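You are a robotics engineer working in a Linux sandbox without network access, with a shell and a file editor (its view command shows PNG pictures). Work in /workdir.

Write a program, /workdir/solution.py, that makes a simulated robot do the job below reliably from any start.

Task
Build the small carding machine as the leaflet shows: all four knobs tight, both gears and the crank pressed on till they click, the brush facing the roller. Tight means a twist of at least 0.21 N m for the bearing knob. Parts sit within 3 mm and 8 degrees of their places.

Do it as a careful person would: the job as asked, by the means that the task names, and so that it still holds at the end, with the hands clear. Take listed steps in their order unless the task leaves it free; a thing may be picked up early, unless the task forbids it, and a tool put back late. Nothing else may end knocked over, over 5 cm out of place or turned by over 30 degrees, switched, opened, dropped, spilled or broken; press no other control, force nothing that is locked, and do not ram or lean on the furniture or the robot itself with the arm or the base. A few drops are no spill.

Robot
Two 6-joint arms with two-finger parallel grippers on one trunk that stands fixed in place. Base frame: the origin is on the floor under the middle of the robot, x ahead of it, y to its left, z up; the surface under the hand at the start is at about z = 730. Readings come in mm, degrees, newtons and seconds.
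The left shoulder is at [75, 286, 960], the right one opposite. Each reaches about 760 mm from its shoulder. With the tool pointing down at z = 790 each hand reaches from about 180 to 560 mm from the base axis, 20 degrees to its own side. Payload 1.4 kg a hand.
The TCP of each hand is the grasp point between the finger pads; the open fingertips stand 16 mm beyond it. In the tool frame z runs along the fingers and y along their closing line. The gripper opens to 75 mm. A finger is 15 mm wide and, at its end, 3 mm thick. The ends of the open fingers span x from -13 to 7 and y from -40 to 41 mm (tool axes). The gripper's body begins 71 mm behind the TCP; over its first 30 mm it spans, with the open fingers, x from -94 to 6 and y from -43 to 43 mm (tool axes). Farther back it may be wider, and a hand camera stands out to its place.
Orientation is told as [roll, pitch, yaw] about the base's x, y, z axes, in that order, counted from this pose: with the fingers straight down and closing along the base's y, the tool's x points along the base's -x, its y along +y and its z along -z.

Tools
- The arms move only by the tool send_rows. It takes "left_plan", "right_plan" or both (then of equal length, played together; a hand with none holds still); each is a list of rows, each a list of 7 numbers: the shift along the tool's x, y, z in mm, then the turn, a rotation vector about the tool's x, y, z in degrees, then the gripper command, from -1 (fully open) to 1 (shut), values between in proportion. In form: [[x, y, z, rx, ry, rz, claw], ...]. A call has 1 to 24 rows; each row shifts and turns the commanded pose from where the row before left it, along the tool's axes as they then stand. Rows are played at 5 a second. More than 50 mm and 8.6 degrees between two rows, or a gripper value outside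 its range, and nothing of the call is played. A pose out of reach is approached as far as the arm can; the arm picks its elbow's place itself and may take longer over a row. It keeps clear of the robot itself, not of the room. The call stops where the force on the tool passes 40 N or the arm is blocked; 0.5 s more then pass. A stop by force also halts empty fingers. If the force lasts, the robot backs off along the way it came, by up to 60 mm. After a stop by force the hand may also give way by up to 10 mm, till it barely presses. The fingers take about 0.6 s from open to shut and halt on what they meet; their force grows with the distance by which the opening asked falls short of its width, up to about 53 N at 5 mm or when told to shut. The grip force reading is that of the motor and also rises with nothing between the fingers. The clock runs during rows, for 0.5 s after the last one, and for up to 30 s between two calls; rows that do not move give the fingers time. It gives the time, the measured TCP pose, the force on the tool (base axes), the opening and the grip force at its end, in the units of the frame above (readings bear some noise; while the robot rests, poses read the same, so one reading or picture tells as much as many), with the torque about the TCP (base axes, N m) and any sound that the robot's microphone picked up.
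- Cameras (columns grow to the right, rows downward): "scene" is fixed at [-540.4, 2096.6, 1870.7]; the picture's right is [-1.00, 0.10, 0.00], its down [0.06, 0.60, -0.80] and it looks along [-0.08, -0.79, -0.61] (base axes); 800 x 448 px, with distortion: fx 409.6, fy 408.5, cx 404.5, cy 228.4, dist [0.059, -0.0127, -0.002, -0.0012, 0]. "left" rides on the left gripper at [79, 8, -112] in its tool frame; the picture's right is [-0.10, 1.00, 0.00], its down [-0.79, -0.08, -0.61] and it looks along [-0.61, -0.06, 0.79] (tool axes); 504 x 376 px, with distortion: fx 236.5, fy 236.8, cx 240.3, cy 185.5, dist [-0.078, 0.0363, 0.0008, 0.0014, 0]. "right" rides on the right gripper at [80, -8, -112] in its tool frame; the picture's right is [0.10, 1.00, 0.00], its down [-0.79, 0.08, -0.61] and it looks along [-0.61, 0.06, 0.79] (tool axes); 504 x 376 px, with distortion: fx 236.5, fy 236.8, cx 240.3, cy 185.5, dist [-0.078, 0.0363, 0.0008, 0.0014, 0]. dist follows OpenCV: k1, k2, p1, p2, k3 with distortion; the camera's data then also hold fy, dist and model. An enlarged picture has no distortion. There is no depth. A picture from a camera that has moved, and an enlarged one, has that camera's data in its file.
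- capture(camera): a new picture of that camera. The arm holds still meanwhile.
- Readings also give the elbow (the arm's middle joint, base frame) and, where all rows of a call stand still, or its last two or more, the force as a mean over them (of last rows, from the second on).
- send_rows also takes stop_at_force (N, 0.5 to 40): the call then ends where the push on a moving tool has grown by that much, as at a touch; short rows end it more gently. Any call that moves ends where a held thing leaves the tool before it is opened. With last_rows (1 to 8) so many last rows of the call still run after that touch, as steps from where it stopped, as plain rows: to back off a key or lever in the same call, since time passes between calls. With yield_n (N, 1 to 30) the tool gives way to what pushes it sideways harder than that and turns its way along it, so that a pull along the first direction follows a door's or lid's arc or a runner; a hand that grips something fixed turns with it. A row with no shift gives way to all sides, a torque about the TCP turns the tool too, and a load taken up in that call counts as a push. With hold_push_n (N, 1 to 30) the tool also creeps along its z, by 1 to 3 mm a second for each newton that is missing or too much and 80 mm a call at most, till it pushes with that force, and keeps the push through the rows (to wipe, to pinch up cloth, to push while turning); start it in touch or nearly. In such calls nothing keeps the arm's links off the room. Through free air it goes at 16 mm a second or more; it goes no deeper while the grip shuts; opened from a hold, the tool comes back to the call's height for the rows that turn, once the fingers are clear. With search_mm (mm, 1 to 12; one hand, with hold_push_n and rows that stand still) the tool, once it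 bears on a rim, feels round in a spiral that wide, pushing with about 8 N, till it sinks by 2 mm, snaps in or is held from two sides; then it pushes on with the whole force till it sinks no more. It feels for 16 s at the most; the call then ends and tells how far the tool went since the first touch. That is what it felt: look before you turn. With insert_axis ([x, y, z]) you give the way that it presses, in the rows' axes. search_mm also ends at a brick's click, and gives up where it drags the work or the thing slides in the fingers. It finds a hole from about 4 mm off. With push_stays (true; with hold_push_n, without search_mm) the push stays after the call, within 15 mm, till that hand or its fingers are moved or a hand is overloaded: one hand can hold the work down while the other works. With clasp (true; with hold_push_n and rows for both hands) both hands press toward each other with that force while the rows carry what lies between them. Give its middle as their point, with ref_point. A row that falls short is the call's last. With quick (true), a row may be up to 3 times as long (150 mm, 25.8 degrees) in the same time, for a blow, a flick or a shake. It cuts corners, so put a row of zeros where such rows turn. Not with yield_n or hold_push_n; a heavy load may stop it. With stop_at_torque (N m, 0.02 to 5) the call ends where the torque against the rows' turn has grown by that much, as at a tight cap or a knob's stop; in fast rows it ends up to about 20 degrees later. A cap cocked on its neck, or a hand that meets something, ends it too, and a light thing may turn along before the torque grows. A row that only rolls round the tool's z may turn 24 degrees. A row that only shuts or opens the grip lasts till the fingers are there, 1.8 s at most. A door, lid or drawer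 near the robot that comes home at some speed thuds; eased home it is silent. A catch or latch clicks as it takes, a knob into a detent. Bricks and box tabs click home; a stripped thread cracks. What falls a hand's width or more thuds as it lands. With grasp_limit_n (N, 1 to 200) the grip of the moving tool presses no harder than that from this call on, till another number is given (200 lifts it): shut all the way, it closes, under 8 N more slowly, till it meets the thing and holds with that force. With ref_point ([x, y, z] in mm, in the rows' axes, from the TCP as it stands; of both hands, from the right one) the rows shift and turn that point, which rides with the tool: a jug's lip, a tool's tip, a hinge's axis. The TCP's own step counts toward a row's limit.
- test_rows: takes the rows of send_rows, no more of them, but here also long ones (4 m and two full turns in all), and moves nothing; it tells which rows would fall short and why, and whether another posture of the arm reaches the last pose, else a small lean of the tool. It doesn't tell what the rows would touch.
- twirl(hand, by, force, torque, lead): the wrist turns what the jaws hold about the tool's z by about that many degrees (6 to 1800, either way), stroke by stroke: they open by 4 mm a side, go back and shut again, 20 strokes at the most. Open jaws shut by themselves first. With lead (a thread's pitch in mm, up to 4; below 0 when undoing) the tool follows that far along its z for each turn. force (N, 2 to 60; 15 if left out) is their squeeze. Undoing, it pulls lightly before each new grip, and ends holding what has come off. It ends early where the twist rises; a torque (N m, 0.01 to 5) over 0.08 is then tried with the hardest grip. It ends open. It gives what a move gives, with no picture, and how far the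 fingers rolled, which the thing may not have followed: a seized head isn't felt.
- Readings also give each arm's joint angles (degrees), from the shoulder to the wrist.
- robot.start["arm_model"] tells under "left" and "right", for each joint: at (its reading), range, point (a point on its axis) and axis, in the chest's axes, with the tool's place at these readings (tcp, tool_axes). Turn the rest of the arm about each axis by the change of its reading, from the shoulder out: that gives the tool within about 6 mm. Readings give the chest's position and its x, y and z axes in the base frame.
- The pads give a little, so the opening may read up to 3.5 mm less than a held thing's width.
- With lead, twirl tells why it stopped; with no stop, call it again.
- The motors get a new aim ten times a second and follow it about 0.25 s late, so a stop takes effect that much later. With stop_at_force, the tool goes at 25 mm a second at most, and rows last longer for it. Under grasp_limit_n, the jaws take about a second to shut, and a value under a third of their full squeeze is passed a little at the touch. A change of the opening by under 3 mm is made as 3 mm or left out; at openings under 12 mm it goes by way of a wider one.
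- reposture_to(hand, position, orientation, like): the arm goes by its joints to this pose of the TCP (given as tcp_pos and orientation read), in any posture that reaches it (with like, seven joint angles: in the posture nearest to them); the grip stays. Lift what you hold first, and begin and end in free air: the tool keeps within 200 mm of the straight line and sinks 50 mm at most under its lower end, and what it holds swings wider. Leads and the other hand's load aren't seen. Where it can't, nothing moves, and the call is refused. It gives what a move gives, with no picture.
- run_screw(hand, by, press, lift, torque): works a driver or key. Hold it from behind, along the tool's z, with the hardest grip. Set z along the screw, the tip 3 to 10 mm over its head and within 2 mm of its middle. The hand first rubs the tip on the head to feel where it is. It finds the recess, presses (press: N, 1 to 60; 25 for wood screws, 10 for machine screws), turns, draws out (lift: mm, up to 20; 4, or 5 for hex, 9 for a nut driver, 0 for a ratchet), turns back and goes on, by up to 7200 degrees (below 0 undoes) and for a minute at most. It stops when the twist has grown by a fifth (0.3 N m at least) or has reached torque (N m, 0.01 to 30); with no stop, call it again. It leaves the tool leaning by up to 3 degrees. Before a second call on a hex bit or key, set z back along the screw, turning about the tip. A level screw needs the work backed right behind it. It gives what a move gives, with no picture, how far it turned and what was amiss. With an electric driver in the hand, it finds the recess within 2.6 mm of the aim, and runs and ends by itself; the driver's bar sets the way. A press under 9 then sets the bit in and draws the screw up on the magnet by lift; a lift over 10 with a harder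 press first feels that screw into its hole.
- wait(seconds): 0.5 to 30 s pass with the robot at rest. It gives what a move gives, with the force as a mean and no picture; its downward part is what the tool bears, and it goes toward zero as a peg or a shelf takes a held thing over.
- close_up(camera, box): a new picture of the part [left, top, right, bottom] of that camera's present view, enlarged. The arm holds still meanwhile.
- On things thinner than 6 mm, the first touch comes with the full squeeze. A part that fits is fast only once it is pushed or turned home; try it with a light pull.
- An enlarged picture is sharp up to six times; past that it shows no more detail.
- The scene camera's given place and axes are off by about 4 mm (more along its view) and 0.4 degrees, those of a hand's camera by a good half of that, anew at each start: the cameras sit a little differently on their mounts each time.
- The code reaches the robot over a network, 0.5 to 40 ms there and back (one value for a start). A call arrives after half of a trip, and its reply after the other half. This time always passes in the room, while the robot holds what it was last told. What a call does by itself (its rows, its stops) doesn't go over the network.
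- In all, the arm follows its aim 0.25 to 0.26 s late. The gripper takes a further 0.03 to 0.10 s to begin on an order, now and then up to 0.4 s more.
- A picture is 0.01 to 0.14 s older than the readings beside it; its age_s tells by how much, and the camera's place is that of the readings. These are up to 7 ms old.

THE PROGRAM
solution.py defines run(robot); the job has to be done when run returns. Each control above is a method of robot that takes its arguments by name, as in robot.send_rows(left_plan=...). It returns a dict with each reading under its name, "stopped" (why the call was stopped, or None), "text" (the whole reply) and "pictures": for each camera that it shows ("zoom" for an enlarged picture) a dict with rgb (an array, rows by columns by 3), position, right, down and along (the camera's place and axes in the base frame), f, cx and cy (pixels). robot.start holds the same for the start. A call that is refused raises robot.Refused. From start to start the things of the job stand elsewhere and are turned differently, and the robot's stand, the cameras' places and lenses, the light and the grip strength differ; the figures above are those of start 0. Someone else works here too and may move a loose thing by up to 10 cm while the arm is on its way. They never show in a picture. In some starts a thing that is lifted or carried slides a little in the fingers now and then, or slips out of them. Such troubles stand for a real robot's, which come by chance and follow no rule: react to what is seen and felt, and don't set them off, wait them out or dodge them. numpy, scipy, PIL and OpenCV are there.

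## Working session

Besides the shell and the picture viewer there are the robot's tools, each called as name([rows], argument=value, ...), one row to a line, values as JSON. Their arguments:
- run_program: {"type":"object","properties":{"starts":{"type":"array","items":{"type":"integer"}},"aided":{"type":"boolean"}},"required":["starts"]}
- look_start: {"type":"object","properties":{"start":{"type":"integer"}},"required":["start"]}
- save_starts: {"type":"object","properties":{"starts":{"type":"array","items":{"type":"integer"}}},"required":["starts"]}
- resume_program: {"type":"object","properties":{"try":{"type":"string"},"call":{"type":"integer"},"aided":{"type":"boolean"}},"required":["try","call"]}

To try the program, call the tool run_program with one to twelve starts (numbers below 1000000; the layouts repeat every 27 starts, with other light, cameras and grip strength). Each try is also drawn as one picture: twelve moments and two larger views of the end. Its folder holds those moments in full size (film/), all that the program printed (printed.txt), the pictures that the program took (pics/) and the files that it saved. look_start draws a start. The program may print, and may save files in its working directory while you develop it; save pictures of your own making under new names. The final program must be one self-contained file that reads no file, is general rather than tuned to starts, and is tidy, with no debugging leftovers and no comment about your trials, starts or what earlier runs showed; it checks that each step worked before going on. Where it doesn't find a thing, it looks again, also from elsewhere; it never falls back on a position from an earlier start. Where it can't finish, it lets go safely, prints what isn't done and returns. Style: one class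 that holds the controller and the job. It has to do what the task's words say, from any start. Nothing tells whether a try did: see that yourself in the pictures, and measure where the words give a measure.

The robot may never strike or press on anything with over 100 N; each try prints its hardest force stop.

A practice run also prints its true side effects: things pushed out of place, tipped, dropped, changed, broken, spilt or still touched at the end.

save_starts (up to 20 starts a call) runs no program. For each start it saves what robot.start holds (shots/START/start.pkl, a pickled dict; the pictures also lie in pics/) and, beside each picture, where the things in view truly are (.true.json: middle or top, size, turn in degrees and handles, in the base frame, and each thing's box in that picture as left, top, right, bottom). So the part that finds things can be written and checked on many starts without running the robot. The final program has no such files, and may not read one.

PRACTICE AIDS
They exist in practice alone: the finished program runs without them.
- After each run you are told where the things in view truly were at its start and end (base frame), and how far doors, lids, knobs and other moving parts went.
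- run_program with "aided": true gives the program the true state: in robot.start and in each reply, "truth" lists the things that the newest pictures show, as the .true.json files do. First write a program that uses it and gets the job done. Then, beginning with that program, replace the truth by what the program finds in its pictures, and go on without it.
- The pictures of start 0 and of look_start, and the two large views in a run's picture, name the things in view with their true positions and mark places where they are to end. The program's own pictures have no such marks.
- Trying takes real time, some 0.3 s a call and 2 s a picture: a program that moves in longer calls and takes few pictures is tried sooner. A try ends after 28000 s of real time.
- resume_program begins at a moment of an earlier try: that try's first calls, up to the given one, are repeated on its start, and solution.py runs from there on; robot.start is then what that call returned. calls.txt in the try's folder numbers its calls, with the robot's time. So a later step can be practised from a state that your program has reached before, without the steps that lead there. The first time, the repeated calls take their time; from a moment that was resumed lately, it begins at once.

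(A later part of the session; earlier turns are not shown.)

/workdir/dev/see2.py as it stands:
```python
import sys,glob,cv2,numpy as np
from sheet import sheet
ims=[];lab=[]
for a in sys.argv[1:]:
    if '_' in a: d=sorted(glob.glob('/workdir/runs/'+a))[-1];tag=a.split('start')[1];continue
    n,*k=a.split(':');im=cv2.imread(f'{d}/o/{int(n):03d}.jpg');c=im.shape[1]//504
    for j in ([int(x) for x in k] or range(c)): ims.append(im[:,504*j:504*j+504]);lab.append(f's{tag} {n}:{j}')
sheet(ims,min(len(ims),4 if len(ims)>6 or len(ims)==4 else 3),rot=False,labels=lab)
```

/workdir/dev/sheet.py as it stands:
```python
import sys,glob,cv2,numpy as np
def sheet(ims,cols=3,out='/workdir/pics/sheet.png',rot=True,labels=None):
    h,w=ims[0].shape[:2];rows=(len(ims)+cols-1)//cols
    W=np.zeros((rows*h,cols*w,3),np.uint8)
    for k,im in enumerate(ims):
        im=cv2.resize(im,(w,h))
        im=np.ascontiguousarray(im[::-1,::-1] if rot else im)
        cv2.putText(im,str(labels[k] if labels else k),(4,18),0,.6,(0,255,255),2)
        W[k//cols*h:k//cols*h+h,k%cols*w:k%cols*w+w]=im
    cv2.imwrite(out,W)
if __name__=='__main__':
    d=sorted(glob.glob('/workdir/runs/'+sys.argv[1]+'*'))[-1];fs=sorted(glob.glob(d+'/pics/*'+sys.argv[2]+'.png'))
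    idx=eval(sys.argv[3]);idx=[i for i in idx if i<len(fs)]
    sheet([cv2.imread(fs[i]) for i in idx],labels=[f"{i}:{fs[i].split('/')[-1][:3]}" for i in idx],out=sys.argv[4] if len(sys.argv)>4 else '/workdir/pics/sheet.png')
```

run_program(starts=[5,12,29,43,33,46])

```text
start 5: the program ran to its end; ended at 1584 s after 1148 calls; force stops 0; side effects: none; picture: runs/054_start5/film.png
truly, at the start (base frame, mm): feed chute middle [435.0, 175.0, 749.0], turned -90.0 degrees; bearing block middle [345.0, 410.0, 747.0], turned 93.0 degrees; bearing cap middle [495.0, -288.0, 746.0], turned 0.0 degrees; brass washer middle [360.0, -20.0, 749.0], turned -90.0 degrees; brass washer middle [360.0, -70.0, 749.0], turned -90.0 degrees; bearing block middle [462.0, 509.0, 747.0], turned -125.0 degrees; bearing cap middle [559.0, -323.0, 746.0], turned 179.0 degrees; brass washer middle [360.0, -120.0, 749.0], turned -90.0 degrees; brass washer middle [360.0, -170.0, 749.0], turned -90.0 degrees; large carding roller middle [567.0, 327.0, 798.0], turned -90.0 degrees; small carding roller middle [574.0, -193.0, 768.0], turned -90.0 degrees; packer brush middle [491.0, 40.0, 758.0], turned 6.0 degrees; batt pick middle [435.0, 75.0, 793.0], turned -90.0 degrees; bearing knob middle [362.0, 203.0, 755.0], turned -139.0 degrees; bearing knob middle [496.0, -98.0, 755.0], turned 155.0 degrees; bearing knob middle [354.0, 90.0, 755.0], turned 149.0 degrees
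truly, at the end (base frame, mm): feed chute middle [550.0, 188.0, 797.0], turned 91.0 degrees; bearing block middle [511.0, 65.0, 813.0], turned -89.0 degrees; bearing cap middle [592.0, 66.0, 828.0], turned 91.0 degrees; brass washer middle [593.0, -41.0, 837.0], turned -31.0 degrees; brass washer middle [590.0, 175.0, 837.0], turned 166.0 degrees; bearing block middle [591.0, 66.0, 813.0], turned 91.0 degrees; bearing cap middle [512.0, 65.0, 828.0], turned -89.0 degrees; brass washer middle [510.0, 173.0, 837.0], turned -169.0 degrees; brass washer middle [514.0, -42.0, 837.0], turned -89.0 degrees; large carding roller middle [540.0, 25.0, 821.0], turned -89.0 degrees; small carding roller middle [545.0, 106.0, 821.0], turned -89.0 degrees; packer brush middle [391.0, 31.0, 758.0], turned 26.0 degrees; batt pick middle [435.0, 75.0, 793.0], turned -90.0 degrees; bearing knob middle [362.0, 203.0, 755.0], turned -139.0 degrees; bearing knob middle [593.0, -41.0, 861.0], turned -136.0 degrees; bearing knob middle [590.0, 175.0, 855.0], turned 99.0 degrees
near cap: the near cap does not sit right
far right knob: a move of the right arm was refused: row 2 steps farther than a row can; nothing moved
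far right knob: a move of the right arm was refused: row 2 steps farther than a row can; nothing moved
far right knob: a move of the right arm was refused: row 2 steps farther than a row can; nothing moved
far right knob: a move of the right arm was refused: row 2 steps farther than a row can; nothing moved
far right knob: a move of the right arm was refused: row 2 steps farther than a row can; nothing moved
far right knob: a move of the right arm was refused: row 2 steps farther than a row can; nothing moved
Stopped: the far right knob could not be fitted.
Not done: far right knob, near left knob, near right knob, large gear, small gear, crank, pick, brush

start 12: the program ran to its end; ended at 1259 s after 898 calls; force stops 0; side effects: none; picture: runs/054_start12/film.png
truly, at the start (base frame, mm): feed chute middle [303.0, 212.0, 749.0], turned -44.0 degrees; bearing block middle [445.0, 478.0, 747.0], turned 0.0 degrees; bearing cap middle [445.0, -238.0, 746.0], turned 0.0 degrees; brass washer middle [310.0, 30.0, 749.0], turned -90.0 degrees; brass washer middle [310.0, -20.0, 749.0], turned -90.0 degrees; bearing block middle [445.0, 526.0, 747.0], turned 0.0 degrees; bearing cap middle [489.0, -337.0, 744.0], turned -28.0 degrees; brass washer middle [310.0, -70.0, 749.0], turned -90.0 degrees; brass washer middle [310.0, -120.0, 749.0], turned -90.0 degrees; large carding roller middle [517.0, 377.0, 798.0], turned -90.0 degrees; small carding roller middle [524.0, -143.0, 768.0], turned -90.0 degrees; packer brush middle [389.0, 66.0, 763.0], turned 140.0 degrees; batt pick middle [385.0, 125.0, 793.0], turned -90.0 degrees; bearing knob middle [280.0, 427.0, 755.0], turned -65.0 degrees; bearing knob middle [333.0, 440.0, 755.0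], turned 15.0 degrees; bearing knob middle [449.0, 277.0, 755.0], turned -39.0 degrees
truly, at the end (base frame, mm): feed chute middle [536.0, 228.0, 797.0], turned 90.0 degrees; bearing block middle [495.0, 105.0, 813.0], turned -90.0 degrees; bearing cap middle [495.0, 105.0, 828.0], turned 90.0 degrees; brass washer middle [576.0, 213.0, 837.0], turned 121.0 degrees; brass washer middle [496.0, 212.0, 837.0], turned 131.0 degrees; bearing block middle [576.0, 104.0, 813.0], turned -90.0 degrees; bearing cap middle [576.0, 105.0, 828.0], turned 90.0 degrees; brass washer middle [576.0, -3.0, 837.0], turned -110.0 degrees; brass washer middle [495.0, -3.0, 837.0], turned -111.0 degrees; large carding roller middle [523.0, 64.0, 821.0], turned -90.0 degrees; small carding roller middle [530.0, 145.0, 821.0], turned 90.0 degrees; packer brush middle [389.0, 65.0, 763.0], turned 140.0 degrees; batt pick middle [385.0, 125.0, 793.0], turned -90.0 degrees; bearing knob middle [280.0, 427.0, 755.0], turned -65.0 degrees; bearing knob middle [575.0, -3.0, 861.0], turned 19.0 degrees; bearing knob middle [575.0, 213.0, 855.0], turned -100.0 degrees
far cap: stopped in row 10 (right hand): the arm was blocked
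far cap: stopped in row 16 (right hand): the arm was blocked
far right knob: a move of the right arm was refused: row 2 steps farther than a row can; nothing moved
far right knob: a move of the right arm was refused: row 2 steps farther than a row can; nothing moved
far right knob: a move of the right arm was refused: row 2 steps farther than a row can; nothing moved
far right knob: a move of the right arm was refused: row 2 steps farther than a row can; nothing moved
far right knob: a move of the right arm was refused: row 2 steps farther than a row can; nothing moved
far right knob: no room to turn the far right knob
Stopped: the far right knob could not be fitted.
Not done: far right knob, near left knob, near right knob, large gear, small gear, crank, pick, brush

start 29: the program ran to its end; ended at 1376 s after 1011 calls; force stops 0; side effects: sampler brush is still touched; picture: runs/054_start29/film.png
truly, at the start (base frame, mm): feed chute middle [499.0, 89.0, 749.0], turned 73.0 degrees; bearing block middle [545.0, 328.0, 747.0], turned 0.0 degrees; bearing cap middle [633.0, -417.0, 746.0], turned 1.0 degrees; brass washer middle [410.0, -120.0, 749.0], turned -90.0 degrees; brass washer middle [410.0, -170.0, 749.0], turned -90.0 degrees; bearing block middle [458.0, 424.0, 739.0], turned -3.0 degrees; bearing cap middle [476.0, -496.0, 739.0], turned -4.0 degrees; brass washer middle [410.0, -220.0, 749.0], turned -90.0 degrees; brass washer middle [410.0, -270.0, 749.0], turned -90.0 degrees; large carding roller middle [617.0, 227.0, 798.0], turned -90.0 degrees; small carding roller middle [624.0, -293.0, 768.0], turned -90.0 degrees; packer brush middle [441.0, -130.0, 768.0], turned -137.0 degrees; batt pick middle [485.0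, -25.0, 793.0], turned -90.0 degrees; bearing knob middle [419.0, 225.0, 755.0], turned 32.0 degrees; bearing knob middle [367.0, 150.0, 746.0], turned -74.0 degrees; bearing knob middle [386.0, 38.0, 755.0], turned 87.0 degrees
truly, at the end (base frame, mm): feed chute middle [600.0, 88.0, 797.0], turned 93.0 degrees; bearing block middle [647.0, -31.0, 813.0], turned -87.0 degrees; bearing cap middle [567.0, -36.0, 828.0], turned 94.0 degrees; brass washer middle [418.0, -136.0, 741.0], turned -70.0 degrees; brass washer middle [561.0, 72.0, 837.0], turned -32.0 degrees; bearing block middle [567.0, -36.0, 813.0], turned -86.0 degrees; bearing cap middle [647.0, -31.0, 828.0], turned 93.0 degrees; brass washer middle [641.0, 77.0, 837.0], turned -97.0 degrees; large carding roller middle [597.0, -74.0, 821.0], turned -86.0 degrees; small carding roller middle [599.0, 7.0, 821.0], turned 94.0 degrees; packer brush middle [291.0, -320.0, 1001.0], turned -176.0 degrees; batt pick middle [484.0, -25.0, 793.0], turned -92.0 degrees; bearing knob middle [419.0, 225.0, 755.0], turned 32.0 degrees; bearing knob middle [367.0, 150.0, 746.0], turned -74.0 degrees; bearing knob middle [386.0, 38.0, 755.0], turned 87.0 degrees; bearing knob middle [380.0, -41.0, 755.0], turned -20.0 degrees
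near block: the block is out of reach
near block: the block is out of reach
near right washer: the right hand is held back
near right washer: the right hand is held back
near right washer: the washer is not where it was
near right washer: the washer is not where it was
near right washer: the washer is not where it was
near right washer: the right hand is held back
Stopped: the near right washer could not be fitted.
Not done: near right washer, far left knob, far right knob, near left knob, near right knob, large gear, small gear, crank, pick, brush

start 43: the program ran to its end; ended at 1887 s after 1190 calls; force stops 0; side effects: none; picture: runs/054_start43/film.png
truly, at the start (base frame, mm): feed chute middle [335.0, 75.0, 749.0], turned -90.0 degrees; bearing block middle [395.0, 328.0, 747.0], turned 0.0 degrees; bearing cap middle [395.0, -388.0, 746.0], turned 0.0 degrees; brass washer middle [260.0, -120.0, 749.0], turned -90.0 degrees; brass washer middle [260.0, -170.0, 749.0], turned -90.0 degrees; bearing block middle [371.0, 424.0, 744.0], turned -171.0 degrees; bearing cap middle [395.0, -436.0, 746.0], turned 0.0 degrees; brass washer middle [260.0, -220.0, 749.0], turned -90.0 degrees; brass washer middle [260.0, -270.0, 749.0], turned -90.0 degrees; large carding roller middle [467.0, 227.0, 798.0], turned -90.0 degrees; small carding roller middle [474.0, -293.0, 768.0], turned -90.0 degrees; packer brush middle [386.0, -120.0, 758.0], turned 70.0 degrees; batt pick middle [335.0, -25.0, 793.0], turned -90.0 degrees; bearing knob middle [410.0, -70.0, 752.0], turned -17.0 degrees; bearing knob middle [247.0, 274.0, 755.0], turned -115.0 degrees; bearing knob middle [214.0, 180.0, 746.0], turned -106.0 degrees
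truly, at the end (base frame, mm): feed chute middle [486.0, 77.0, 797.0], turned -90.0 degrees; bearing block middle [526.0, -46.0, 813.0], turned -90.0 degrees; bearing cap middle [447.0, -45.0, 828.0], turned 90.0 degrees; brass washer middle [526.0, 64.0, 837.0], turned -93.0 degrees; brass washer middle [525.0, -153.0, 837.0], turned -89.0 degrees; bearing block middle [445.0, -45.0, 813.0], turned 90.0 degrees; bearing cap middle [526.0, -45.0, 828.0], turned 90.0 degrees; brass washer middle [447.0, 64.0, 837.0], turned -91.0 degrees; brass washer middle [447.0, -153.0, 837.0], turned 150.0 degrees; large carding roller middle [474.0, -86.0, 821.0], turned -90.0 degrees; small carding roller middle [480.0, -5.0, 821.0], turned -90.0 degrees; packer brush middle [293.0, -607.0, 749.0], turned -13.0 degrees; batt pick middle [336.0, -24.0, 793.0], turned -79.0 degrees; bearing knob middle [446.0, -153.0, 855.0], turned 150.0 degrees; bearing knob middle [526.0, 63.0, 855.0], turned -84.0 degrees; bearing knob middle [446.0, 63.0, 855.0], turned -12.0 degrees
near cap: the cap is not where it was
near right knob: the right hand is held back
small gear: there is no room for both hands to press
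small gear: there is no clear way for the right arm
crank: there is no clear way for the right arm
crank: there is no place to see the frame from
crank: there is no place to see the frame from
crank: there is no place to see the frame from
crank: there is no place to see the frame from
crank: there is no place to see the frame from
Stopped: the crank could not be fitted.
Not done: crank, pick, brush

start 33: the program ran to its end; ended at 1133 s after 822 calls; force stops 0; side effects: none; picture: runs/054_start33/film.png
truly, at the start (base frame, mm): feed chute middle [385.0, 225.0, 749.0], turned -90.0 degrees; bearing block middle [445.0, 478.0, 747.0], turned 0.0 degrees; bearing cap middle [569.0, -237.0, 746.0], turned 175.0 degrees; brass washer middle [310.0, 30.0, 749.0], turned -90.0 degrees; brass washer middle [310.0, -20.0, 749.0], turned -90.0 degrees; bearing block middle [386.0, 553.0, 747.0], turned 7.0 degrees; bearing cap middle [379.0, -315.0, 746.0], turned -100.0 degrees; brass washer middle [310.0, -70.0, 749.0], turned -90.0 degrees; brass washer middle [310.0, -120.0, 749.0], turned -90.0 degrees; large carding roller middle [517.0, 377.0, 798.0], turned -90.0 degrees; small carding roller middle [524.0, -143.0, 768.0], turned -90.0 degrees; packer brush middle [434.0, 24.0, 763.0], turned 48.0 degrees; batt pick middle [385.0, 125.0, 793.0], turned -90.0 degrees; bearing knob middle [328.0, 167.0, 755.0], turned -178.0 degrees; bearing knob middle [289.0, 429.0, 755.0], turned 3.0 degrees; bearing knob middle [335.0, 356.0, 755.0], turned 46.0 degrees
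truly, at the end (base frame, mm): feed chute middle [536.0, 228.0, 797.0], turned -90.0 degrees; bearing block middle [495.0, 105.0, 813.0], turned -90.0 degrees; bearing cap middle [496.0, 105.0, 828.0], turned -90.0 degrees; brass washer middle [575.0, -3.0, 837.0], turned -90.0 degrees; brass washer middle [576.0, 212.0, 837.0], turned -31.0 degrees; bearing block middle [576.0, 104.0, 813.0], turned -90.0 degrees; bearing cap middle [575.0, 104.0, 828.0], turned 90.0 degrees; brass washer middle [496.0, 212.0, 837.0], turned -48.0 degrees; brass washer middle [495.0, -3.0, 837.0], turned -88.0 degrees; large carding roller middle [523.0, 64.0, 821.0], turned -90.0 degrees; small carding roller middle [529.0, 145.0, 821.0], turned 90.0 degrees; packer brush middle [435.0, 24.0, 763.0], turned 48.0 degrees; batt pick middle [385.0, 125.0, 793.0], turned -90.0 degrees; bearing knob middle [576.0, 213.0, 855.0], turned -129.0 degrees; bearing knob middle [289.0, 429.0, 755.0], turned 3.0 degrees; bearing knob middle [335.0, 356.0, 755.0], turned 46.0 degrees
near block: the block is not where it was
far right knob: a move of the right arm was refused: row 2 steps farther than a row can; nothing moved
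far right knob: a move of the right arm was refused: row 2 steps farther than a row can; nothing moved
far right knob: a move of the right arm was refused: row 2 steps farther than a row can; nothing moved
far right knob: a move of the right arm was refused: row 2 steps farther than a row can; nothing moved
far right knob: no room to turn the far right knob
far right knob: no room to turn the far right knob
Stopped: the far right knob could not be fitted.
Not done: far right knob, near left knob, near right knob, large gear, small gear, crank, pick, brush

start 46: the program ran to its end; ended at 1214 s after 843 calls; force stops 0; side effects: none; picture: runs/054_start46/film.png
truly, at the start (base frame, mm): feed chute middle [435.0, 275.0, 749.0], turned -90.0 degrees; bearing block middle [495.0, 528.0, 747.0], turned 0.0 degrees; bearing cap middle [495.0, -188.0, 746.0], turned 0.0 degrees; brass washer middle [360.0, 80.0, 749.0], turned -90.0 degrees; brass washer middle [360.0, 30.0, 749.0], turned -90.0 degrees; bearing block middle [586.0, 571.0, 747.0], turned 2.0 degrees; bearing cap middle [577.0, -250.0, 746.0], turned 170.0 degrees; brass washer middle [360.0, -20.0, 749.0], turned -90.0 degrees; brass washer middle [360.0, -70.0, 749.0], turned -90.0 degrees; large carding roller middle [567.0, 427.0, 798.0], turned -90.0 degrees; small carding roller middle [574.0, -93.0, 768.0], turned -90.0 degrees; packer brush middle [436.0, 102.0, 756.0], turned 86.0 degrees; batt pick middle [435.0, 175.0, 793.0], turned -90.0 degrees; bearing knob middle [383.0, 458.0, 755.0], turned -79.0 degrees; bearing knob middle [475.0, 180.0, 755.0], turned -10.0 degrees; bearing knob middle [474.0, -26.0, 755.0], turned 45.0 degrees
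truly, at the end (base frame, mm): feed chute middle [546.0, 290.0, 797.0], turned -89.0 degrees; bearing block middle [509.0, 168.0, 813.0], turned -88.0 degrees; bearing cap middle [590.0, 170.0, 828.0], turned -89.0 degrees; brass washer middle [593.0, 62.0, 837.0], turned -96.0 degrees; brass washer middle [508.0, 275.0, 837.0], turned 132.0 degrees; bearing block middle [590.0, 170.0, 813.0], turned -89.0 degrees; bearing cap middle [509.0, 168.0, 828.0], turned -88.0 degrees; brass washer middle [513.0, 60.0, 837.0], turned -131.0 degrees; brass washer middle [587.0, 277.0, 837.0], turned -70.0 degrees; large carding roller middle [538.0, 128.0, 821.0], turned -89.0 degrees; small carding roller middle [541.0, 209.0, 821.0], turned 91.0 degrees; packer brush middle [436.0, 102.0, 756.0], turned 86.0 degrees; batt pick middle [435.0, 175.0, 793.0], turned -90.0 degrees; bearing knob middle [593.0, 61.0, 861.0], turned -88.0 degrees; bearing knob middle [587.0, 277.0, 855.0], turned -42.0 degrees; bearing knob middle [474.0, -26.0, 755.0], turned 45.0 degrees
far left washer: stopped in row 2 (right hand): the arm was blocked
far right knob: a move of the left arm was refused: row 2 steps farther than a row can; nothing moved
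far right knob: a move of the left arm was refused: row 2 steps farther than a row can; nothing moved
far right knob: no room to turn the far right knob
far right knob: a move of the left arm was refused: row 2 steps farther than a row can; nothing moved
far right knob: no room to turn the far right knob
far right knob: no room to turn the far right knob
Stopped: the far right knob could not be fitted.
Not done: far right knob, near left knob, near right knob, large gear, small gear, crank, pick, brush
```

```bash
cd /workdir; cat dev/lg.sh; L=runs/054_start43/log.txt; n=$(grep -n "CHECKPOINT near right knob$" $L | cut -d: -f1); tail -n +$n $L | grep -v "ODD\|real \|CHECKPOINT t\|fingers\|offset" | cut -c1-170 | awk '!/settle/ || /TROUBLE/' | head -120
```

```text
#!/bin/bash
d=$(ls -d /workdir/runs/$1*|tail -1); grep -v "settle\|fingers\|CHECKPOINT" $d/log.txt | sed -E 's/ cam (\[[^]]*\] ?)+//; s/  +\|/ |/g' | cut -c1-${2:-170}
 792  1188  CHECKPOINT near right knob
 792  1188  > inspect knob
 796  1197   look#154 r cam [0.1 -0.5 -0.6] | frame 0.00/0  | knob 0.62/43 [0.0 -0.0 -0.0 0.0 0.0 0.0]
 798  1201   look#155 r cam [-0.6 0.6 -0.2] | frame 0.73/190  | knob 0.58/47 [-0.0 0.0 0.0 0.0 0.1 -0.0]
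 798  1201   find knob True 0.61 [559.9 -70.7 752.2] up [0.3 1.0 -0.0]
 798  1201  plan knob NONE
 798  1201  > relocate knob
 798  1201  > relocate brush
 798  1201   > inspect brush
 800  1209    look#156 r cam [-0.7 0.6 0.4] | frame 0.78/177  | brush 0.74/186 [-0.0 -0.0 -0.0 0.0 -0.0 -0.0]
 802  1212    look#157 r cam [0.5 0.6 0.1] | frame 0.89/40  | brush 0.48/176 [-0.0 0.0 0.0 -0.0 0.0 -0.0]
 802  1212    find brush True 0.59 [536.4 -120.1 758.8] up [-0.0 1.0 -0.0]
 802  1212   > grasp brush
 806  1219    look#158 r cam [0.4 -0.8 0.1] | frame 0.76/220  | brush 0.60/58 [0.5 -0.6 0.3 0.2 2.1 1.6]
 806  1219    look#159 r cam [0.4 -0.8 0.1] | frame 0.76/220  | brush 0.62/59 [-0.4 -2.2 2.2 -0.6 0.8 0.5]
 809  1221    look#160 r cam [0.2 -0.0 -0.1] | frame 0.70/184  | brush 0.58/43 [0.1 -0.6 0.5 -0.4 0.1 0.2]
 813  1225    look#161 r cam [-0.4 0.5 -0.2] | frame 0.77/215  | brush 0.64/10 [0.2 -0.1 -0.2 0.2 0.2 -0.0]
 813  1225   > put_down brush
 817  1232    look#162 r cam [0.2 -1.3 0.8] | frame 0.22/12  | brush 0.67/10 [0.3 0.0 -3.4 -0.1 -7.7 0.0]
 819  1235    TROUBLE the right hand is held back
 819  1235  > recover
 821  1238   > find_frame
 823  1241    look#163 l cam [0.4 0.9 -0.1] | frame 0.91/239  | brush 0.00/0 [0.0 -0.0 0.0 -0.0 0.0 0.0]
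 825  1244    look#164 l cam [-0.2 -0.2 0.2] | frame 0.91/221  | brush 0.00/0 [-0.0 0.0 -0.0 -0.0 0.0 -0.0]
 825  1244    frame at [-0.2 -0.3 0.0 0.0 0.0 -0.0]
 825  1244  CHECKPOINT near right knob again
 825  1244  plan knob 32.1 right at[-12.1 -7.0 16.5] z[0.9 0.5 0.0] left at[4.3 4.3 32.1] z[-0.5 -0.5 -0.6]
 825  1244  > grasp knob
 831  1263   look#165 r cam [1.0 1.1 -0.4] | frame 0.93/87  | brush 0.02/91 [0.0 0.0 0.0 -0.0 0.0 -0.0] | knob 0.61/73 [0.4 0.4 -0.0 0.2 0.2 -0.6]
 839  1269   look#166 r cam [-0.6 0.4 -0.4] | frame 0.82/69  | brush 0.04/65 [0.0 -0.0 -0.0 0.0 -0.0 0.0] | knob 0.47/59 [0.0 -0.0 0.1 0.2 -0.0 -0.3]
 843  1273   look#167 r cam [-0.6 -0.4 -0.1] | frame 0.86/146  | brush 0.02/41 [0.0 0.0 -0.0 -0.0 -0.0 -0.0] | knob 0.57/30 [-0.6 -0.2 2.1 -0.0 -0.2 0.2]
 843  1273   mistrust right
 843  1273   look#168 r cam [-0.6 -0.4 -0.2] | frame 0.87/146  | brush 0.02/41 [-0.0 0.0 -0.0 -0.0 -0.0 -0.0] | knob 0.58/26 [-0.9 -0.2 2.8 -0.1 -0.2 0.3]
 843  1273   mistrust right
 843  1273   look#169 r cam [-0.6 -0.3 -0.2] | frame 0.86/148  | brush 0.02/41 [-0.0 0.0 0.0 -0.0 -0.0 -0.0] | knob 0.50/44 [1.5 -0.9 -1.7 -0.4 0.1 0.3]
 843  1273  plan knob 12.8 right at[-14.7 -6.7 16.7] z[0.9 0.5 0.0] left at[5.3 3.1 32.1] z[-0.7 -0.4 -0.6]
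 843  1273  > hand_over knob
 845  1282   > grasp knob
 851  1290    look#170 lr cam [1.5 1.5 1.2] [0.1 0.0 0.1] | frame 0.00/0  | brush 0.01/96 [0.0 -0.0 0.0 -0.0 -0.0 0.0] | knob 0.80/53 [-0.4 -0.1 0.3 0.3 -0.1 -0.4]
 854  1292    look#171 lr cam [0.4 0.6 0.5] [0.1 -0.1 0.2] | frame 0.00/0  | brush 0.01/91 [-0.0 0.0 0.0 -0.0 0.0 0.0] | knob 0.79/26 [0.0 -0.2 -0.0 -0.3 -0.0 0.0]
 860  1297    look#172 lr cam [-0.4 -0.3 -0.6] [0.2 0.1 -0.7] | frame 0.00/0  | brush 0.01/74 [-0.0 0.0 -0.0 0.0 -0.0 -0.0] | knob 0.94/47 [-0.0 -0.1 -0.4 -0.1 -2.0 0.1]
 860  1297  plan knob 23.8 left at[4.1 2.2 31.7] z[-0.6 -0.4 -0.7] right at[2.8 -2.8 20.1] z[-0.4 0.4 0.9] left at[4.9 4.9 31.0] z[-0.6 -0.6 -0.5]
 860  1297  > hand_over knob
 864  1311   > grasp knob
 873  1330    look#173 lr cam [-0.9 -0.6 0.6] [-0.5 0.4 0.3] | frame 0.86/204  | brush 0.07/116 [0.0 -0.0 0.0 0.0 -0.0 0.0] | knob 0.65/80 [0.1 -0.2 -0.2 0.5 -2.3 -0.4]
 880  1335    look#174 lr cam [-0.1 -0.1 0.1] [0.4 -0.4 0.1] | frame 0.89/172  | brush 0.07/86 [-0.0 0.0 0.0 0.0 -0.0 -0.0] | knob 0.54/28 [0.6 0.0 0.0 -0.0 0.9 0.0]
 880  1335    mistrust left
 880  1335    look#175 lr cam [-0.5 0.2 0.0] [0.4 -0.4 0.1] | frame 0.89/173  | brush 0.07/86 [-0.0 0.0 -0.0 0.0 -0.0 -0.0] | knob 0.55/29 [0.9 0.1 0.2 -0.3 1.3 0.2]
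 880  1335    mistrust left
 880  1335    look#176 lr cam [-0.6 0.2 0.1] [0.4 -0.4 0.1] | frame 0.89/178  | brush 0.07/85 [-0.0 0.0 -0.0 0.0 -0.0 -0.0] | knob 0.55/29 [0.9 0.0 0.2 -0.6 1.4 0.4]
 886  1342    look#177 lr cam [-0.3 -0.5 0.0] [0.6 -0.4 0.3] | frame 0.84/163  | brush 0.06/112 [-0.0 -0.0 -0.0 0.0 0.0 -0.0] | knob 0.54/61 [0.7 0.3 -0.3 0.3 -1.5 -0.2]
 886  1342    mistrust right
 886  1342    look#178 lr cam [-0.4 -0.5 0.0] [1.0 -0.9 0.3] | frame 0.84/165  | brush 0.06/112 [-0.0 -0.0 -0.0 0.0 -0.0 0.0] | knob 0.48/63 [-1.2 0.4 0.9 0.6 6.1 -0.4]
 886  1342    mistrust right
 886  1342    look#179 lr cam [-0.4 -0.4 0.0] [1.0 -0.9 0.3] | frame 0.84/163  | brush 0.06/112 [-0.0 -0.0 -0.0 0.0 -0.0 0.0] | knob 0.51/62 [-1.2 0.4 0.9 0.8 5.8 -0.7]
 886  1342  plan knob 13.9 right at[2.8 -3.0 19.6] z[-0.3 0.3 0.9] left at[4.3 4.3 32.1] z[-0.5 -0.5 -0.6]
 886  1342  > hand_over knob
 886  1342  plan knob 13.4 right at[2.8 -3.0 19.6] z[-0.3 0.3 0.9] left at[-6.0 -3.5 31.0] z[0.8 0.4 -0.5]
 886  1342  > hand_over knob
 886  1342  plan knob 13.8 right at[2.8 -3.0 19.6] z[-0.3 0.3 0.9] left at[-6.0 -3.5 31.0] z[0.8 0.4 -0.5]
 886  1342  > hand_over knob
 891  1362   > grasp knob
 897  1370    look#180 lr cam [-0.6 0.6 0.5] [0.4 -1.2 -0.2] | frame 0.90/80  | brush 0.02/102 [0.0 0.0 -0.0 0.0 -0.0 -0.0] | knob 0.55/60 [-0.4 -0.0 0.1 -0.0 -0.4 0.0]
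 897  1370    mistrust right
 897  1370    look#181 lr cam [-0.5 0.3 0.7] [0.6 -1.6 -0.9] | frame 0.91/80  | brush 0.02/104 [-0.0 0.0 -0.0 -0.0 -0.0 0.0] | knob 0.54/60 [-2.1 0.0 1.4 0.3 8.1 -0.2]
 897  1370    mistrust right
 897  1370    look#182 lr cam [-0.6 0.5 0.5] [0.5 -1.5 -0.9] | frame 0.90/80  | brush 0.02/105 [-0.0 -0.0 -0.0 0.0 -0.0 -0.0] | knob 0.55/65 [-1.7 0.0 1.7 -0.3 0.6 0.3]
 900  1374    look#183 lr cam [0.7 0.0 -0.9] [-0.0 -0.2 -0.3] | frame 0.87/78  | brush 0.02/96 [-0.0 0.0 -0.0 0.0 -0.0 -0.0] | knob 0.53/25 [-0.7 0.0 1.1 0.0 1.0 -0.0]
 900  1374    mistrust right
 900  1374    look#184 lr cam [0.7 0.0 -0.8] [0.1 -0.6 -0.7] | frame 0.86/81  | brush 0.02/89 [-0.0 0.0 -0.0 0.0 -0.0 -0.0] | knob 0.50/25 [-0.6 -0.0 1.1 0.0 2.1 -0.1]
 900  1374    mistrust right
 900  1374    look#185 lr cam [0.7 0.0 -0.8] [0.0 -0.6 -0.7] | frame 0.86/81  | brush 0.02/88 [-0.0 0.0 -0.0 0.0 -0.0 -0.0] | knob 0.54/27 [-0.8 -0.0 1.3 -0.3 1.3 -0.0]
 908  1381    look#186 lr cam [0.0 -0.0 0.1] [0.7 -0.2 -0.2] | frame 0.88/70  | brush 0.03/142 [0.0 0.0 0.0 0.0 -0.0 -0.0] | knob 0.71/58 [-1.1 0.3 -0.3 -0.0 -1.9 0.1]
 908  1381  plan knob 3.0 left at[-4.9 -3.1 30.6] z[0.7 0.4 -0.5]
 908  1381  > engage knob near right knob
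 915  1393   look#187 lr cam [-0.2 -0.4 -0.2] [-0.5 1.3 -0.4] | frame 0.88/276  | brush 0.06/92 [-0.0 0.0 -0.0 0.0 -0.0 -0.0] | knob 0.85/94 [0.4 -0.0 0.2 0.1 0.1 -0.1]
 919  1396   look#188 lr cam [-0.4 -0.0 0.2] [0.0 0.1 0.0] | frame 0.87/320  | brush 0.05/84 [0.0 0.0 0.0 0.0 0.0 -0.0] | knob 0.86/87 [-0.1 -0.0 0.2 0.0 0.4 -0.0]
 925  1400   look#189 lr cam [0.9 0.6 0.4] [0.1 0.0 0.1] | frame 0.86/334  | brush 0.02/63 [-0.0 0.0 -0.0 0.0 -0.0 -0.0] | knob 0.88/87 [-0.4 -0.2 1.0 -0.0 -1.5 -0.1]
 926  1402  > release knob frame
 928  1404  > review knob near right knob
 930  1404   look#190 lr cam [-1.2 -1.6 -0.2] [0.1 -0.1 0.0] | frame 0.84/353  | brush 0.02/51 [0.0 -0.0 0.0 0.0 0.0 0.0] | knob 0.88/87 [0.0 0.0 0.0 0.0 0.0 0.0]
 930  1404  > screw knob near right knob
 930  1404   stroke right 195 [-0.2 0.3 -0.9]
 937  1417   look#191 r cam [-0.5 -1.4 1.3] | frame 0.73/152  | brush 0.03/57 [0.0 0.0 0.0 -0.0 0.0 -0.0] | knob 0.93/66 [0.0 -0.0 -0.2 -0.4 -0.2 -0.0]
 937  1417   height 5.52
 940  1419   look#192 r cam [0.4 0.6 0.1] | frame 0.72/145  | brush 0.02/57 [0.0 -0.0 -0.0 0.0 -0.0 0.0] | knob 0.93/59 [0.0 -0.0 0.2 -0.3 -0.3 -0.0]
 940  1419   height 5.68
 946  1432   look#193 r cam [-0.3 1.1 0.1] | frame 0.73/140  | brush 0.11/42 [-0.0 -0.0 0.0 -0.0 0.0 0.0] | knob 0.83/82 [-0.0 -0.1 0.1 -0.3 -0.4 0.0]
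 946  1432   height 5.21
 961  1477   look#194 r cam [0.3 0.6 0.5] | frame 0.74/151  | brush 0.06/50 [0.0 -0.0 0.0 0.0 0.0 0.0] | knob 0.82/80 [0.0 -0.1 0.0 -0.4 -0.3 -0.0]
 961  1477   height 3.06
 979  1525   look#195 r cam [0.1 -0.7 0.7] | frame 0.73/147  | brush 0.05/53 [0.0 -0.0 -0.0 0.0 0.0 -0.0] | knob 0.84/70 [0.1 -0.0 -0.1 -0.4 -0.3 -0.0]
 979  1525   height 0.84
 987  1551   STOP right row 7 (right hand): the torque grew by the amount asked; the commande F [0.2 0.2 -0.1] [0.4 -0.8 -0.5]  q [18.3 31.9 87.8 53.7 72.2 -60.0]
 989  1552   look#196 r cam [-0.3 -0.2 0.4] | frame 0.69/183  | brush 0.07/55 [0.0 0.0 -0.0 -0.0 -0.0 -0.0] | knob 0.73/98 [-0.1 -0.1 -0.1 -0.1 -0.0 -0.0]
 989  1552   height -0.10
 990  1554 > mount large gear
 990  1554  CHECKPOINT large gear
 990  1554  plan large gear 0.9 left at[0.0 0.0 44.0] z[0.0 -0.0 -1.0]
 990  1554  > grasp large gear
 995  1561   look#197 l cam [0.4 -0.7 0.9] | frame 0.86/70  | large gear 0.71/74 [-0.1 -1.7 0.1 0.0 0.1 0.5] | brush 0.00/0 [0.0 0.0 0.0 -0.0 0.0 -0.0]
 999  1564   look#198 l cam [-0.5 -1.1 -0.2] | frame 0.87/78  | large gear 0.63/75 [-0.0 -0.7 0.1 0.0 0.1 0.3] | brush 0.00/0 [0.0 0.0 0.0 -0.0 0.0 -0.0]
1003  1569   look#199 l cam [0.6 -0.6 -0.3] | frame 0.86/97  | large gear 0.56/44 [-0.4 -0.2 -0.3 0.2 -0.4 -0.1] | brush 0.00/0 [0.0 0.0 0.0 -0.0 0.0 -0.0]
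1003  1569   mistrust left
1003  1569   look#200 l cam [0.9 -0.8 -0.0] | frame 0.86/93  | large gear 0.66/50 [5.7 -0.0 -0.4 -0.1 5.8 0.8] | brush 0.00/0 [0.0 0.0 0.0 -0.0 0.0 -0.0]
1003  1569  plan large gear 0.5 left at[0.1 -1.3 43.9] z[-0.0 -0.1 -1.0]
1003  1569  > engage large gear large gear
1010  1580   look#201 lr cam [-0.8 0.9 -0.6] [0.1 -0.1 -0.3] | frame 0.67/145  | large gear 0.74/118 [-3.6 0.2 0.2 0.3 -3.6 -0.8] | brush 0.08/71 [0.0 -0.0 0.0 0.0 -0.0 0
1017  1584   look#202 rllr cam [-0.1 -0.0 -0.3] [0.0 1.1 -0.4] | frame 0.61/297  | large gear 0.69/259 [0.2 0.3 -0.6 0.1 -0.2 -0.6] | brush 0.10/75 [0.0 0.0 0.0 0.0 0.0 -
1025  1591   look#203 lr cam [-0.2 -1.3 -0.0] [-0.1 0.1 -0.0] | frame 0.71/114  | large gear 0.65/113 [-0.5 -0.1 0.5 0.1 -0.5 0.0] | brush 0.10/78 [0.0 0.0 -0.0 0.0 -0.0 
1027  1598  stir 1.2 [-1.2 -0.2 -0.3 -0.1 0.3 0.0] -> [-2.1 -1.6 -0.5 -0.1 0.6 -0.1]
1027  1598  > release large gear frame
1029  1600  > review large gear large gear
1031  1600   look#204 lr cam [-0.2 -0.4 -0.7] [-0.1 0.1 -0.0] | frame 0.67/148  | large gear 0.65/113 [0.0 0.0 0.0 0.0 0.0 0.0] | brush 0.08/89 [-0.0 -0.0 -0.0 -0.0 -0.0 
1031  1600  > press large gear large gear
1038  1612   look#205 l cam [-0.4 0.7 0.2] | frame 0.87/198  | large gear 0.65/110 [-0.1 0.0 0.0 -0.0 0.2 -0.1] | brush 0.00/0 [0.0 0.0 -0.0 0.0 0.0 -0.0]
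1044  1624   look#206 r cam [-0.5 0.5 -0.6] | frame 0.94/171  | large gear 0.60/35 [-0.0 0.0 -0.0 0.0 0.0 0.0] | brush 0.00/0 [-0.0 -0.0 -0.0 0.0 -0.0 0.0]
1051  1631   bear left 25.0 z [0.2 -0.1 -1.0] effort [-0.0 8.2 5.1 2.9 -0.4 0.1] F [1.6 -0.8 24.5] [-3.5 1.8 -8.2 0.7 1.6 0.3]
1053  1635   bear right 27.0 z [0.7 0.5 -0.5] effort [-5.7 -2.4 -6.3 -19.9 22.3 1.0] F [-0.7 -0.3 -2.4] [-1.8 0.9 0.0 0.0 0.1 0.4]
1056  1639 > mount small gear
```

```bash
cd /workdir; python3 dev/see2.py 054_start43 157 158 160 161 162 ; L=runs/054_start29/log.txt; grep -n "TROUBLE" $L | cut -c1-120; n=$(grep -n "CHECKPOINT near right washer$" $L | cut -d: -f1); tail -n +$n $L | grep -v "ODD\|real \|CHECKPOINT t\|offset" | sed -E 's/ cam (\[[^]]*\] ?)+//' | cut -c1-150 | head -50
```

```text
719: 934  1207   TROUBLE the right hand is held back
732: 949  1235   TROUBLE the right hand is held back
749: 961  1261   TROUBLE the washer is not where it was
772: 977  1297    TROUBLE the washer is not where it was
794: 992  1332   TROUBLE the washer is not where it was
812:1009  1370    TROUBLE the right hand is held back
814:1009  1370  TROUBLE the near right washer could not be fitted
 895  1156  CHECKPOINT near right washer
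 895  1156  plan washer NONE
 895  1156  > relocate washer
 895  1156  > relocate brush
 895  1156   > inspect brush
 897  1165    mistrust right
 897  1165    look#187 r| frame 1.00/4  | brush 0.04/214 [0.0 0.0 0.0 0.0 0.0 0.0]
 899  1168    look#188 r| frame 0.98/62  | brush 0.02/149 [-0.0 0.0 0.0 0.0 0.0 -0.0]
 899  1168    find brush True 0.73 [452.6 -118.9 758.8] up [-0.8 -0.6 0.0]
 899  1168   > grasp brush
 900  1172    fingers right 58 -> 58.5
 903  1176    settle right 1 miss [0.3 0.4 0.0]
 904  1176    look#189 r| frame 0.99/88  | brush 0.86/111 [-0.2 0.1 -0.2 0.7 0.7 0.3]
 906  1178    settle right 2 miss [0.0 -0.3 -0.1]
 907  1178    look#190 r| frame 0.96/63  | brush 0.76/112 [0.5 0.3 -0.7 0.9 -1.1 -0.0]
 910  1181    settle right 3 miss [0.0 -0.7 -0.7]
 911  1182    fingers right 0 -> 47.0
 913  1184    look#191 r| frame 0.96/113  | brush 0.71/67 [-1.4 0.3 1.0 0.1 -0.9 -0.1]
 913  1184   > put_down brush
 917  1189    look#192 r| frame 0.99/22  | brush 0.84/64 [-0.7 -0.0 0.7 0.2 -0.5 0.1]
 924  1195    settle right 7 miss [2.7 0.6 2.9]
 925  1196    > release brush bench
 926  1197     fingers right 58 -> 58.1
 927  1198  plan washer 4.5 right at[-8.4 -0.0 12.0] z[0.6 0.0 -0.8]
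 927  1198  > grasp washer
 928  1200   fingers right 32 -> 46.6
 934  1207   TROUBLE the right hand is held back
 934  1207  > recover
 938  1215   > find_frame
 940  1217    look#193 r| frame 0.92/330  | washer 0.00/0 [-0.0 -0.0 -0.0 0.0 -0.0 -0.0]
 942  1221    look#194 l| frame 0.90/300  | washer 0.00/0 [-0.0 0.0 0.0 0.0 0.0 0.0]
 942  1221    frame at [-27.9 11.3 0.1 -0.0 -0.3 3.5]
 942  1221  CHECKPOINT near right washer again
 942  1221  plan washer 6.6 right at[-7.3 -6.1 7.5] z[0.7 0.6 -0.5]
 942  1221  > grasp washer
 943  1227   fingers right 32 -> 46.6
 949  1235   TROUBLE the right hand is held back
 949  1235  > recover
 952  1243   > find_frame
 954  1246    look#195 r| frame 0.92/331  | washer 0.00/0 [-0.0 0.0 -0.0 0.0 0.0 0.0]
 956  1249    look#196 l| frame 0.90/292  | washer 0.00/0 [-0.0 0.0 0.0 0.0 0.0 0.0]
 956  1249    frame at [-27.9 11.2 0.1 -0.0 -0.3 3.5]
 956  1249  CHECKPOINT near right washer again
 956  1249  plan washer 12.7 right at[-5.7 -10.0 11.6] z[0.4 0.7 -0.6]
 956  1249  > grasp washer
 957  1257   fingers right 32 -> 46.6
 960  1261   settle right 1 miss [0.5 1.3 6.8]
 961  1261   mistrust right
 961  1261   look#197 r| frame 0.56/46  | washer 0.07/64 [-0.0 -0.2 -0.0 0.0 -0.0 -0.0]
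 961  1261   look#198 r| frame 0.57/45  | washer 0.64/58 [8.2 -7.2 -4.1 -3.3 -0.0 -0.1]
```

View /workdir/pics/sheet.png

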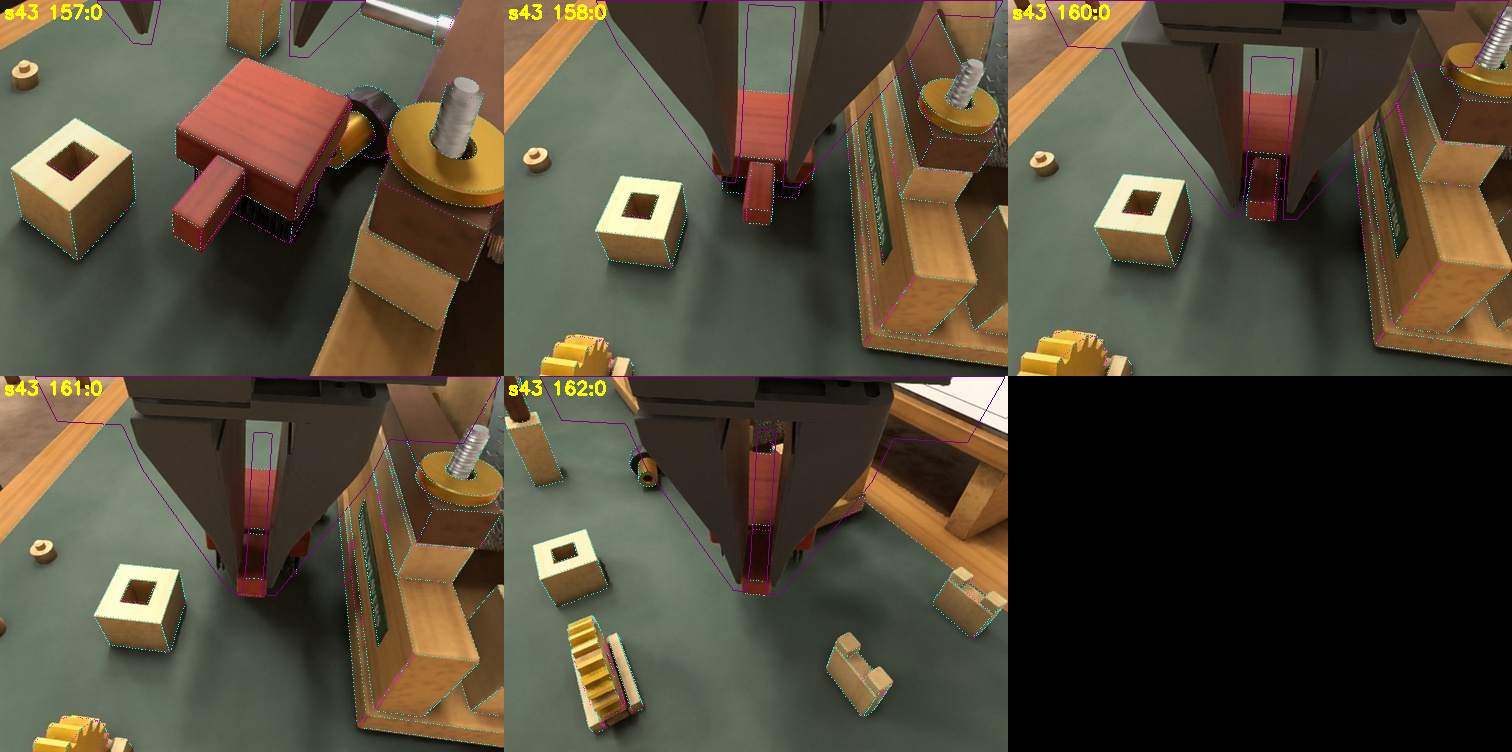

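```bash
cd /workdir; f(){ grep -v "ODD\|real \|offset" runs/$1/log.txt | grep -B$3 -m$4 "$2" | sed -E 's/ cam (\[[^]]*\] ?)+//' | cut -c1-160; echo; }; f 054_start12 "TROUBLE stopped" 7 2; f 054_start46 "TROUBLE stopped" 6 1; f 054_start29 "TROUBLE" 5 0;  grep -v "ODD\|real \|offset" runs/054_start29/log.txt | sed -n '/mount near block/,/engage/p' | sed -E 's/ cam (\[[^]]*\] ?)+//' | cut -c1-160 | head -40; f 054_start5 "TROUBLE" 16 1
```

```text
 357   451    look#70 lr| frame 0.69/27  | cap 0.93/91 [0.0 0.0 0.0 -0.1 0.1 -0.1]
 358   452    settle right 1 miss [0.6 -0.2 -1.6]
 359   453    fingers right 0 -> 17.4
 360   454    fingers left 28 -> 28.4
 363   455    look#71 lr| frame 0.68/25  | cap 0.92/58 [-0.3 0.1 -0.2 0.1 -0.2 0.0]
 363   455  plan cap 23.3 right at[0.1 -2.5 -10.2] z[-0.0 0.3 0.9] left at[-0.0 -87.5 13.0] z[0.0 0.5 -0.9]
 363   455  > hand_over cap
 366   465   TROUBLE stopped in row 10 (right hand): the arm was blocked
--
 369   472    look#72 l| frame 0.90/292  | cap 0.00/0 [0.0 -0.0 0.0 0.0 0.0 0.0]
 371   474    look#73 l| frame 0.96/281  | cap 0.00/0 [-0.0 -0.0 -0.0 -0.0 0.0 -0.0]
 371   474    frame at [-0.2 -0.1 0.1 0.1 -0.2 0.0]
 371   474  CHECKPOINT far cap again
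 372   474  look#74 r| frame 0.83/127  | cap 0.95/51 [0.1 0.0 -0.7 0.0 1.8 -0.2]
 372   474  plan cap 23.4 right at[0.1 -2.1 -9.5] z[-0.0 0.3 0.9] left at[-0.0 -83.9 10.8] z[0.0 0.3 -0.9]
 372   474  > hand_over cap
 374   487   TROUBLE stopped in row 16 (right hand): the arm was blocked

 463   601   look#101 r| frame 0.96/54  | cap 0.96/49 [-0.0 0.0 0.0 0.0 -0.0 0.0]
 465   604   settle right 2 miss [0.8 0.2 1.6]
 466   605   fingers right 0 -> 5.3
 467   608   drawn; left [9.4 -6.6 0.7 0.4 -0.4 -1.3] effort [-2.2 -0.3 -0.5 -1.9 2.8 -0.7] F [-12.6 -7.7 2.4]
 468   608   drawn; left [7.6 -5.1 0.2 0.4 -0.3 -1.0] effort [-3.7 -0.3 -0.5 -1.9 5.6 -1.4] F [-10.5 0.8 0.7]
 469   609   drawn; left [6.5 -3.9 0.5 0.5 -0.3 -0.8] effort [-4.9 -0.3 -0.5 -1.8 7.9 -1.9] F [-12.4 2.1 1.2]
 470   611   TROUBLE stopped in row 2 (right hand): the arm was blocked


 213   288 > mount near block
 213   288  CHECKPOINT near block
 213   288  > inspect block
 216   293   mistrust left
 216   293   look#49 l| frame 0.00/0  | block 0.39/199 [0.0 0.0 0.0 0.0 0.0 0.0]
 218   296   mistrust left
 218   296   look#50 l| frame 0.00/0  | block 0.65/213 [-0.1 -0.1 0.0 -0.9 0.1 -0.0]
 218   296   guises block 3.7(3.0) -1.2(-5.8) 9.9(10.1) *44.7(29.3)
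 218   296   find block True 0.68 [458.2 427.5 730.1] up [0.0 1.0 0.1]
 218   296  plan block NONE
 218   296  > relocate block
 218   296  > recover
 220   306   > find_frame
 222   309    look#51 r| frame 0.93/325  | block 0.00/0 [0.0 0.0 0.0 0.0 0.0 0.0]
 224   312    look#52 l| frame 0.86/423  | block 0.00/0 [0.0 0.0 0.0 0.0 0.0 0.0]
 224   312    frame at [-56.4 2.2 0.0 0.0 -0.3 21.9]
 224   312  CHECKPOINT near block again
 224   312  > inspect block
 226   318   look#53 l| frame 0.00/0  | block 0.87/161 [0.1 1.1 0.5 1.4 0.8 -0.2]
 228   320   mistrust left
 228   320   look#54 l| frame 0.00/0  | block 0.89/98 [-0.1 0.1 0.2 0.4 0.3 0.0]
 228   320   guises block *30.7(18.7) 0.5(0.0) 4.3(-6.8) -2.7(-2.0)
 228   320   find block True 0.87 [456.2 428.7 731.0] up [0.0 1.0 0.1]
 228   320  plan block NONE
 228   320  > relocate block
 228   320  > recover
 230   331   > find_frame
 232   334    look#55 r| frame 0.93/327  | block 0.00/0 [0.0 0.0 0.0 0.0 0.0 0.0]
 234   337    look#56 l| frame 0.85/425  | block 0.00/0 [0.0 0.0 0.0 0.0 0.0 0.0]
 234   337    frame at [-56.4 2.2 0.0 0.1 -0.3 21.9]
 234   337  CHECKPOINT near block again
 234   337  > inspect block
 236   343   look#57 l| frame 0.00/0  | block 0.95/167 [0.1 0.8 0.6 1.9 0.3 0.1]
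 238   346   mistrust left
 238   346   look#58 l| frame 0.00/0  | block 0.95/100 [0.3 -0.4 0.5 -2.0 0.5 0.2]
 238   346   guises block *40.0(19.7) 1.7(0.0) 8.9(-8.0) -0.3(-1.0)
 238   346   find block True 0.94 [456.4 429.2 732.1] up [0.0 1.0 0.1]
 238   346  plan block 47.0 left at[-15.0 88.0 0.0] z[1.0 0.0 0.0] right at[0.0 -10.8 3.9] z[0.0 0.9 -0.3] left at[0.0 33.8 7.4] z[0.0 -0.8 -0.6]
 238   346  > grasp block
 239   350   fingers left 29 -> 28.1
1024  1409   stir 1.5 [0.8 -0.5 1.1 0.4 -0.5 -0.0] -> [-0.4 -0.6 -4.5 -0.0 0.4 0.1]
1027  1410   look#198 lr| frame 0.78/205  | knob 0.93/81 [-0.5 0.0 0.5 -0.1 -1.3 0.1]
1028  1411  > release knob frame
1029  1412   fingers right 38 -> 38.5
1030  1414  > review knob far right knob
1032  1414   look#199 lr| frame 0.75/196  | knob 0.93/81 [0.0 0.0 0.0 0.0 0.0 0.0]
1032  1414  > screw knob far right knob
1032  1414   stroke right 105 [0.2 0.7 -0.6]
1034  1419   fingers right 42 -> 42.4
1038  1423   look#200 r| frame 0.54/34  | knob 0.87/91 [-0.1 -0.1 -0.0 -0.2 -0.0 -0.0]
1038  1423   height 6.09
1042  1427   settle right 4 miss [0.3 0.4 -2.0]
1043  1427   look#201 r| frame 0.67/77  | knob 0.82/90 [-0.1 -0.1 0.1 -0.2 0.2 0.0]
1043  1427   height 6.15
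1044  1428   settle right 1 miss [0.6 -0.0 -0.6]
1046  1430   settle right 2 miss [-1.2 -0.7 -1.5]
1047  1430   TROUBLE a move of the right arm was refused: row 2 steps farther than a row can; nothing moved
```

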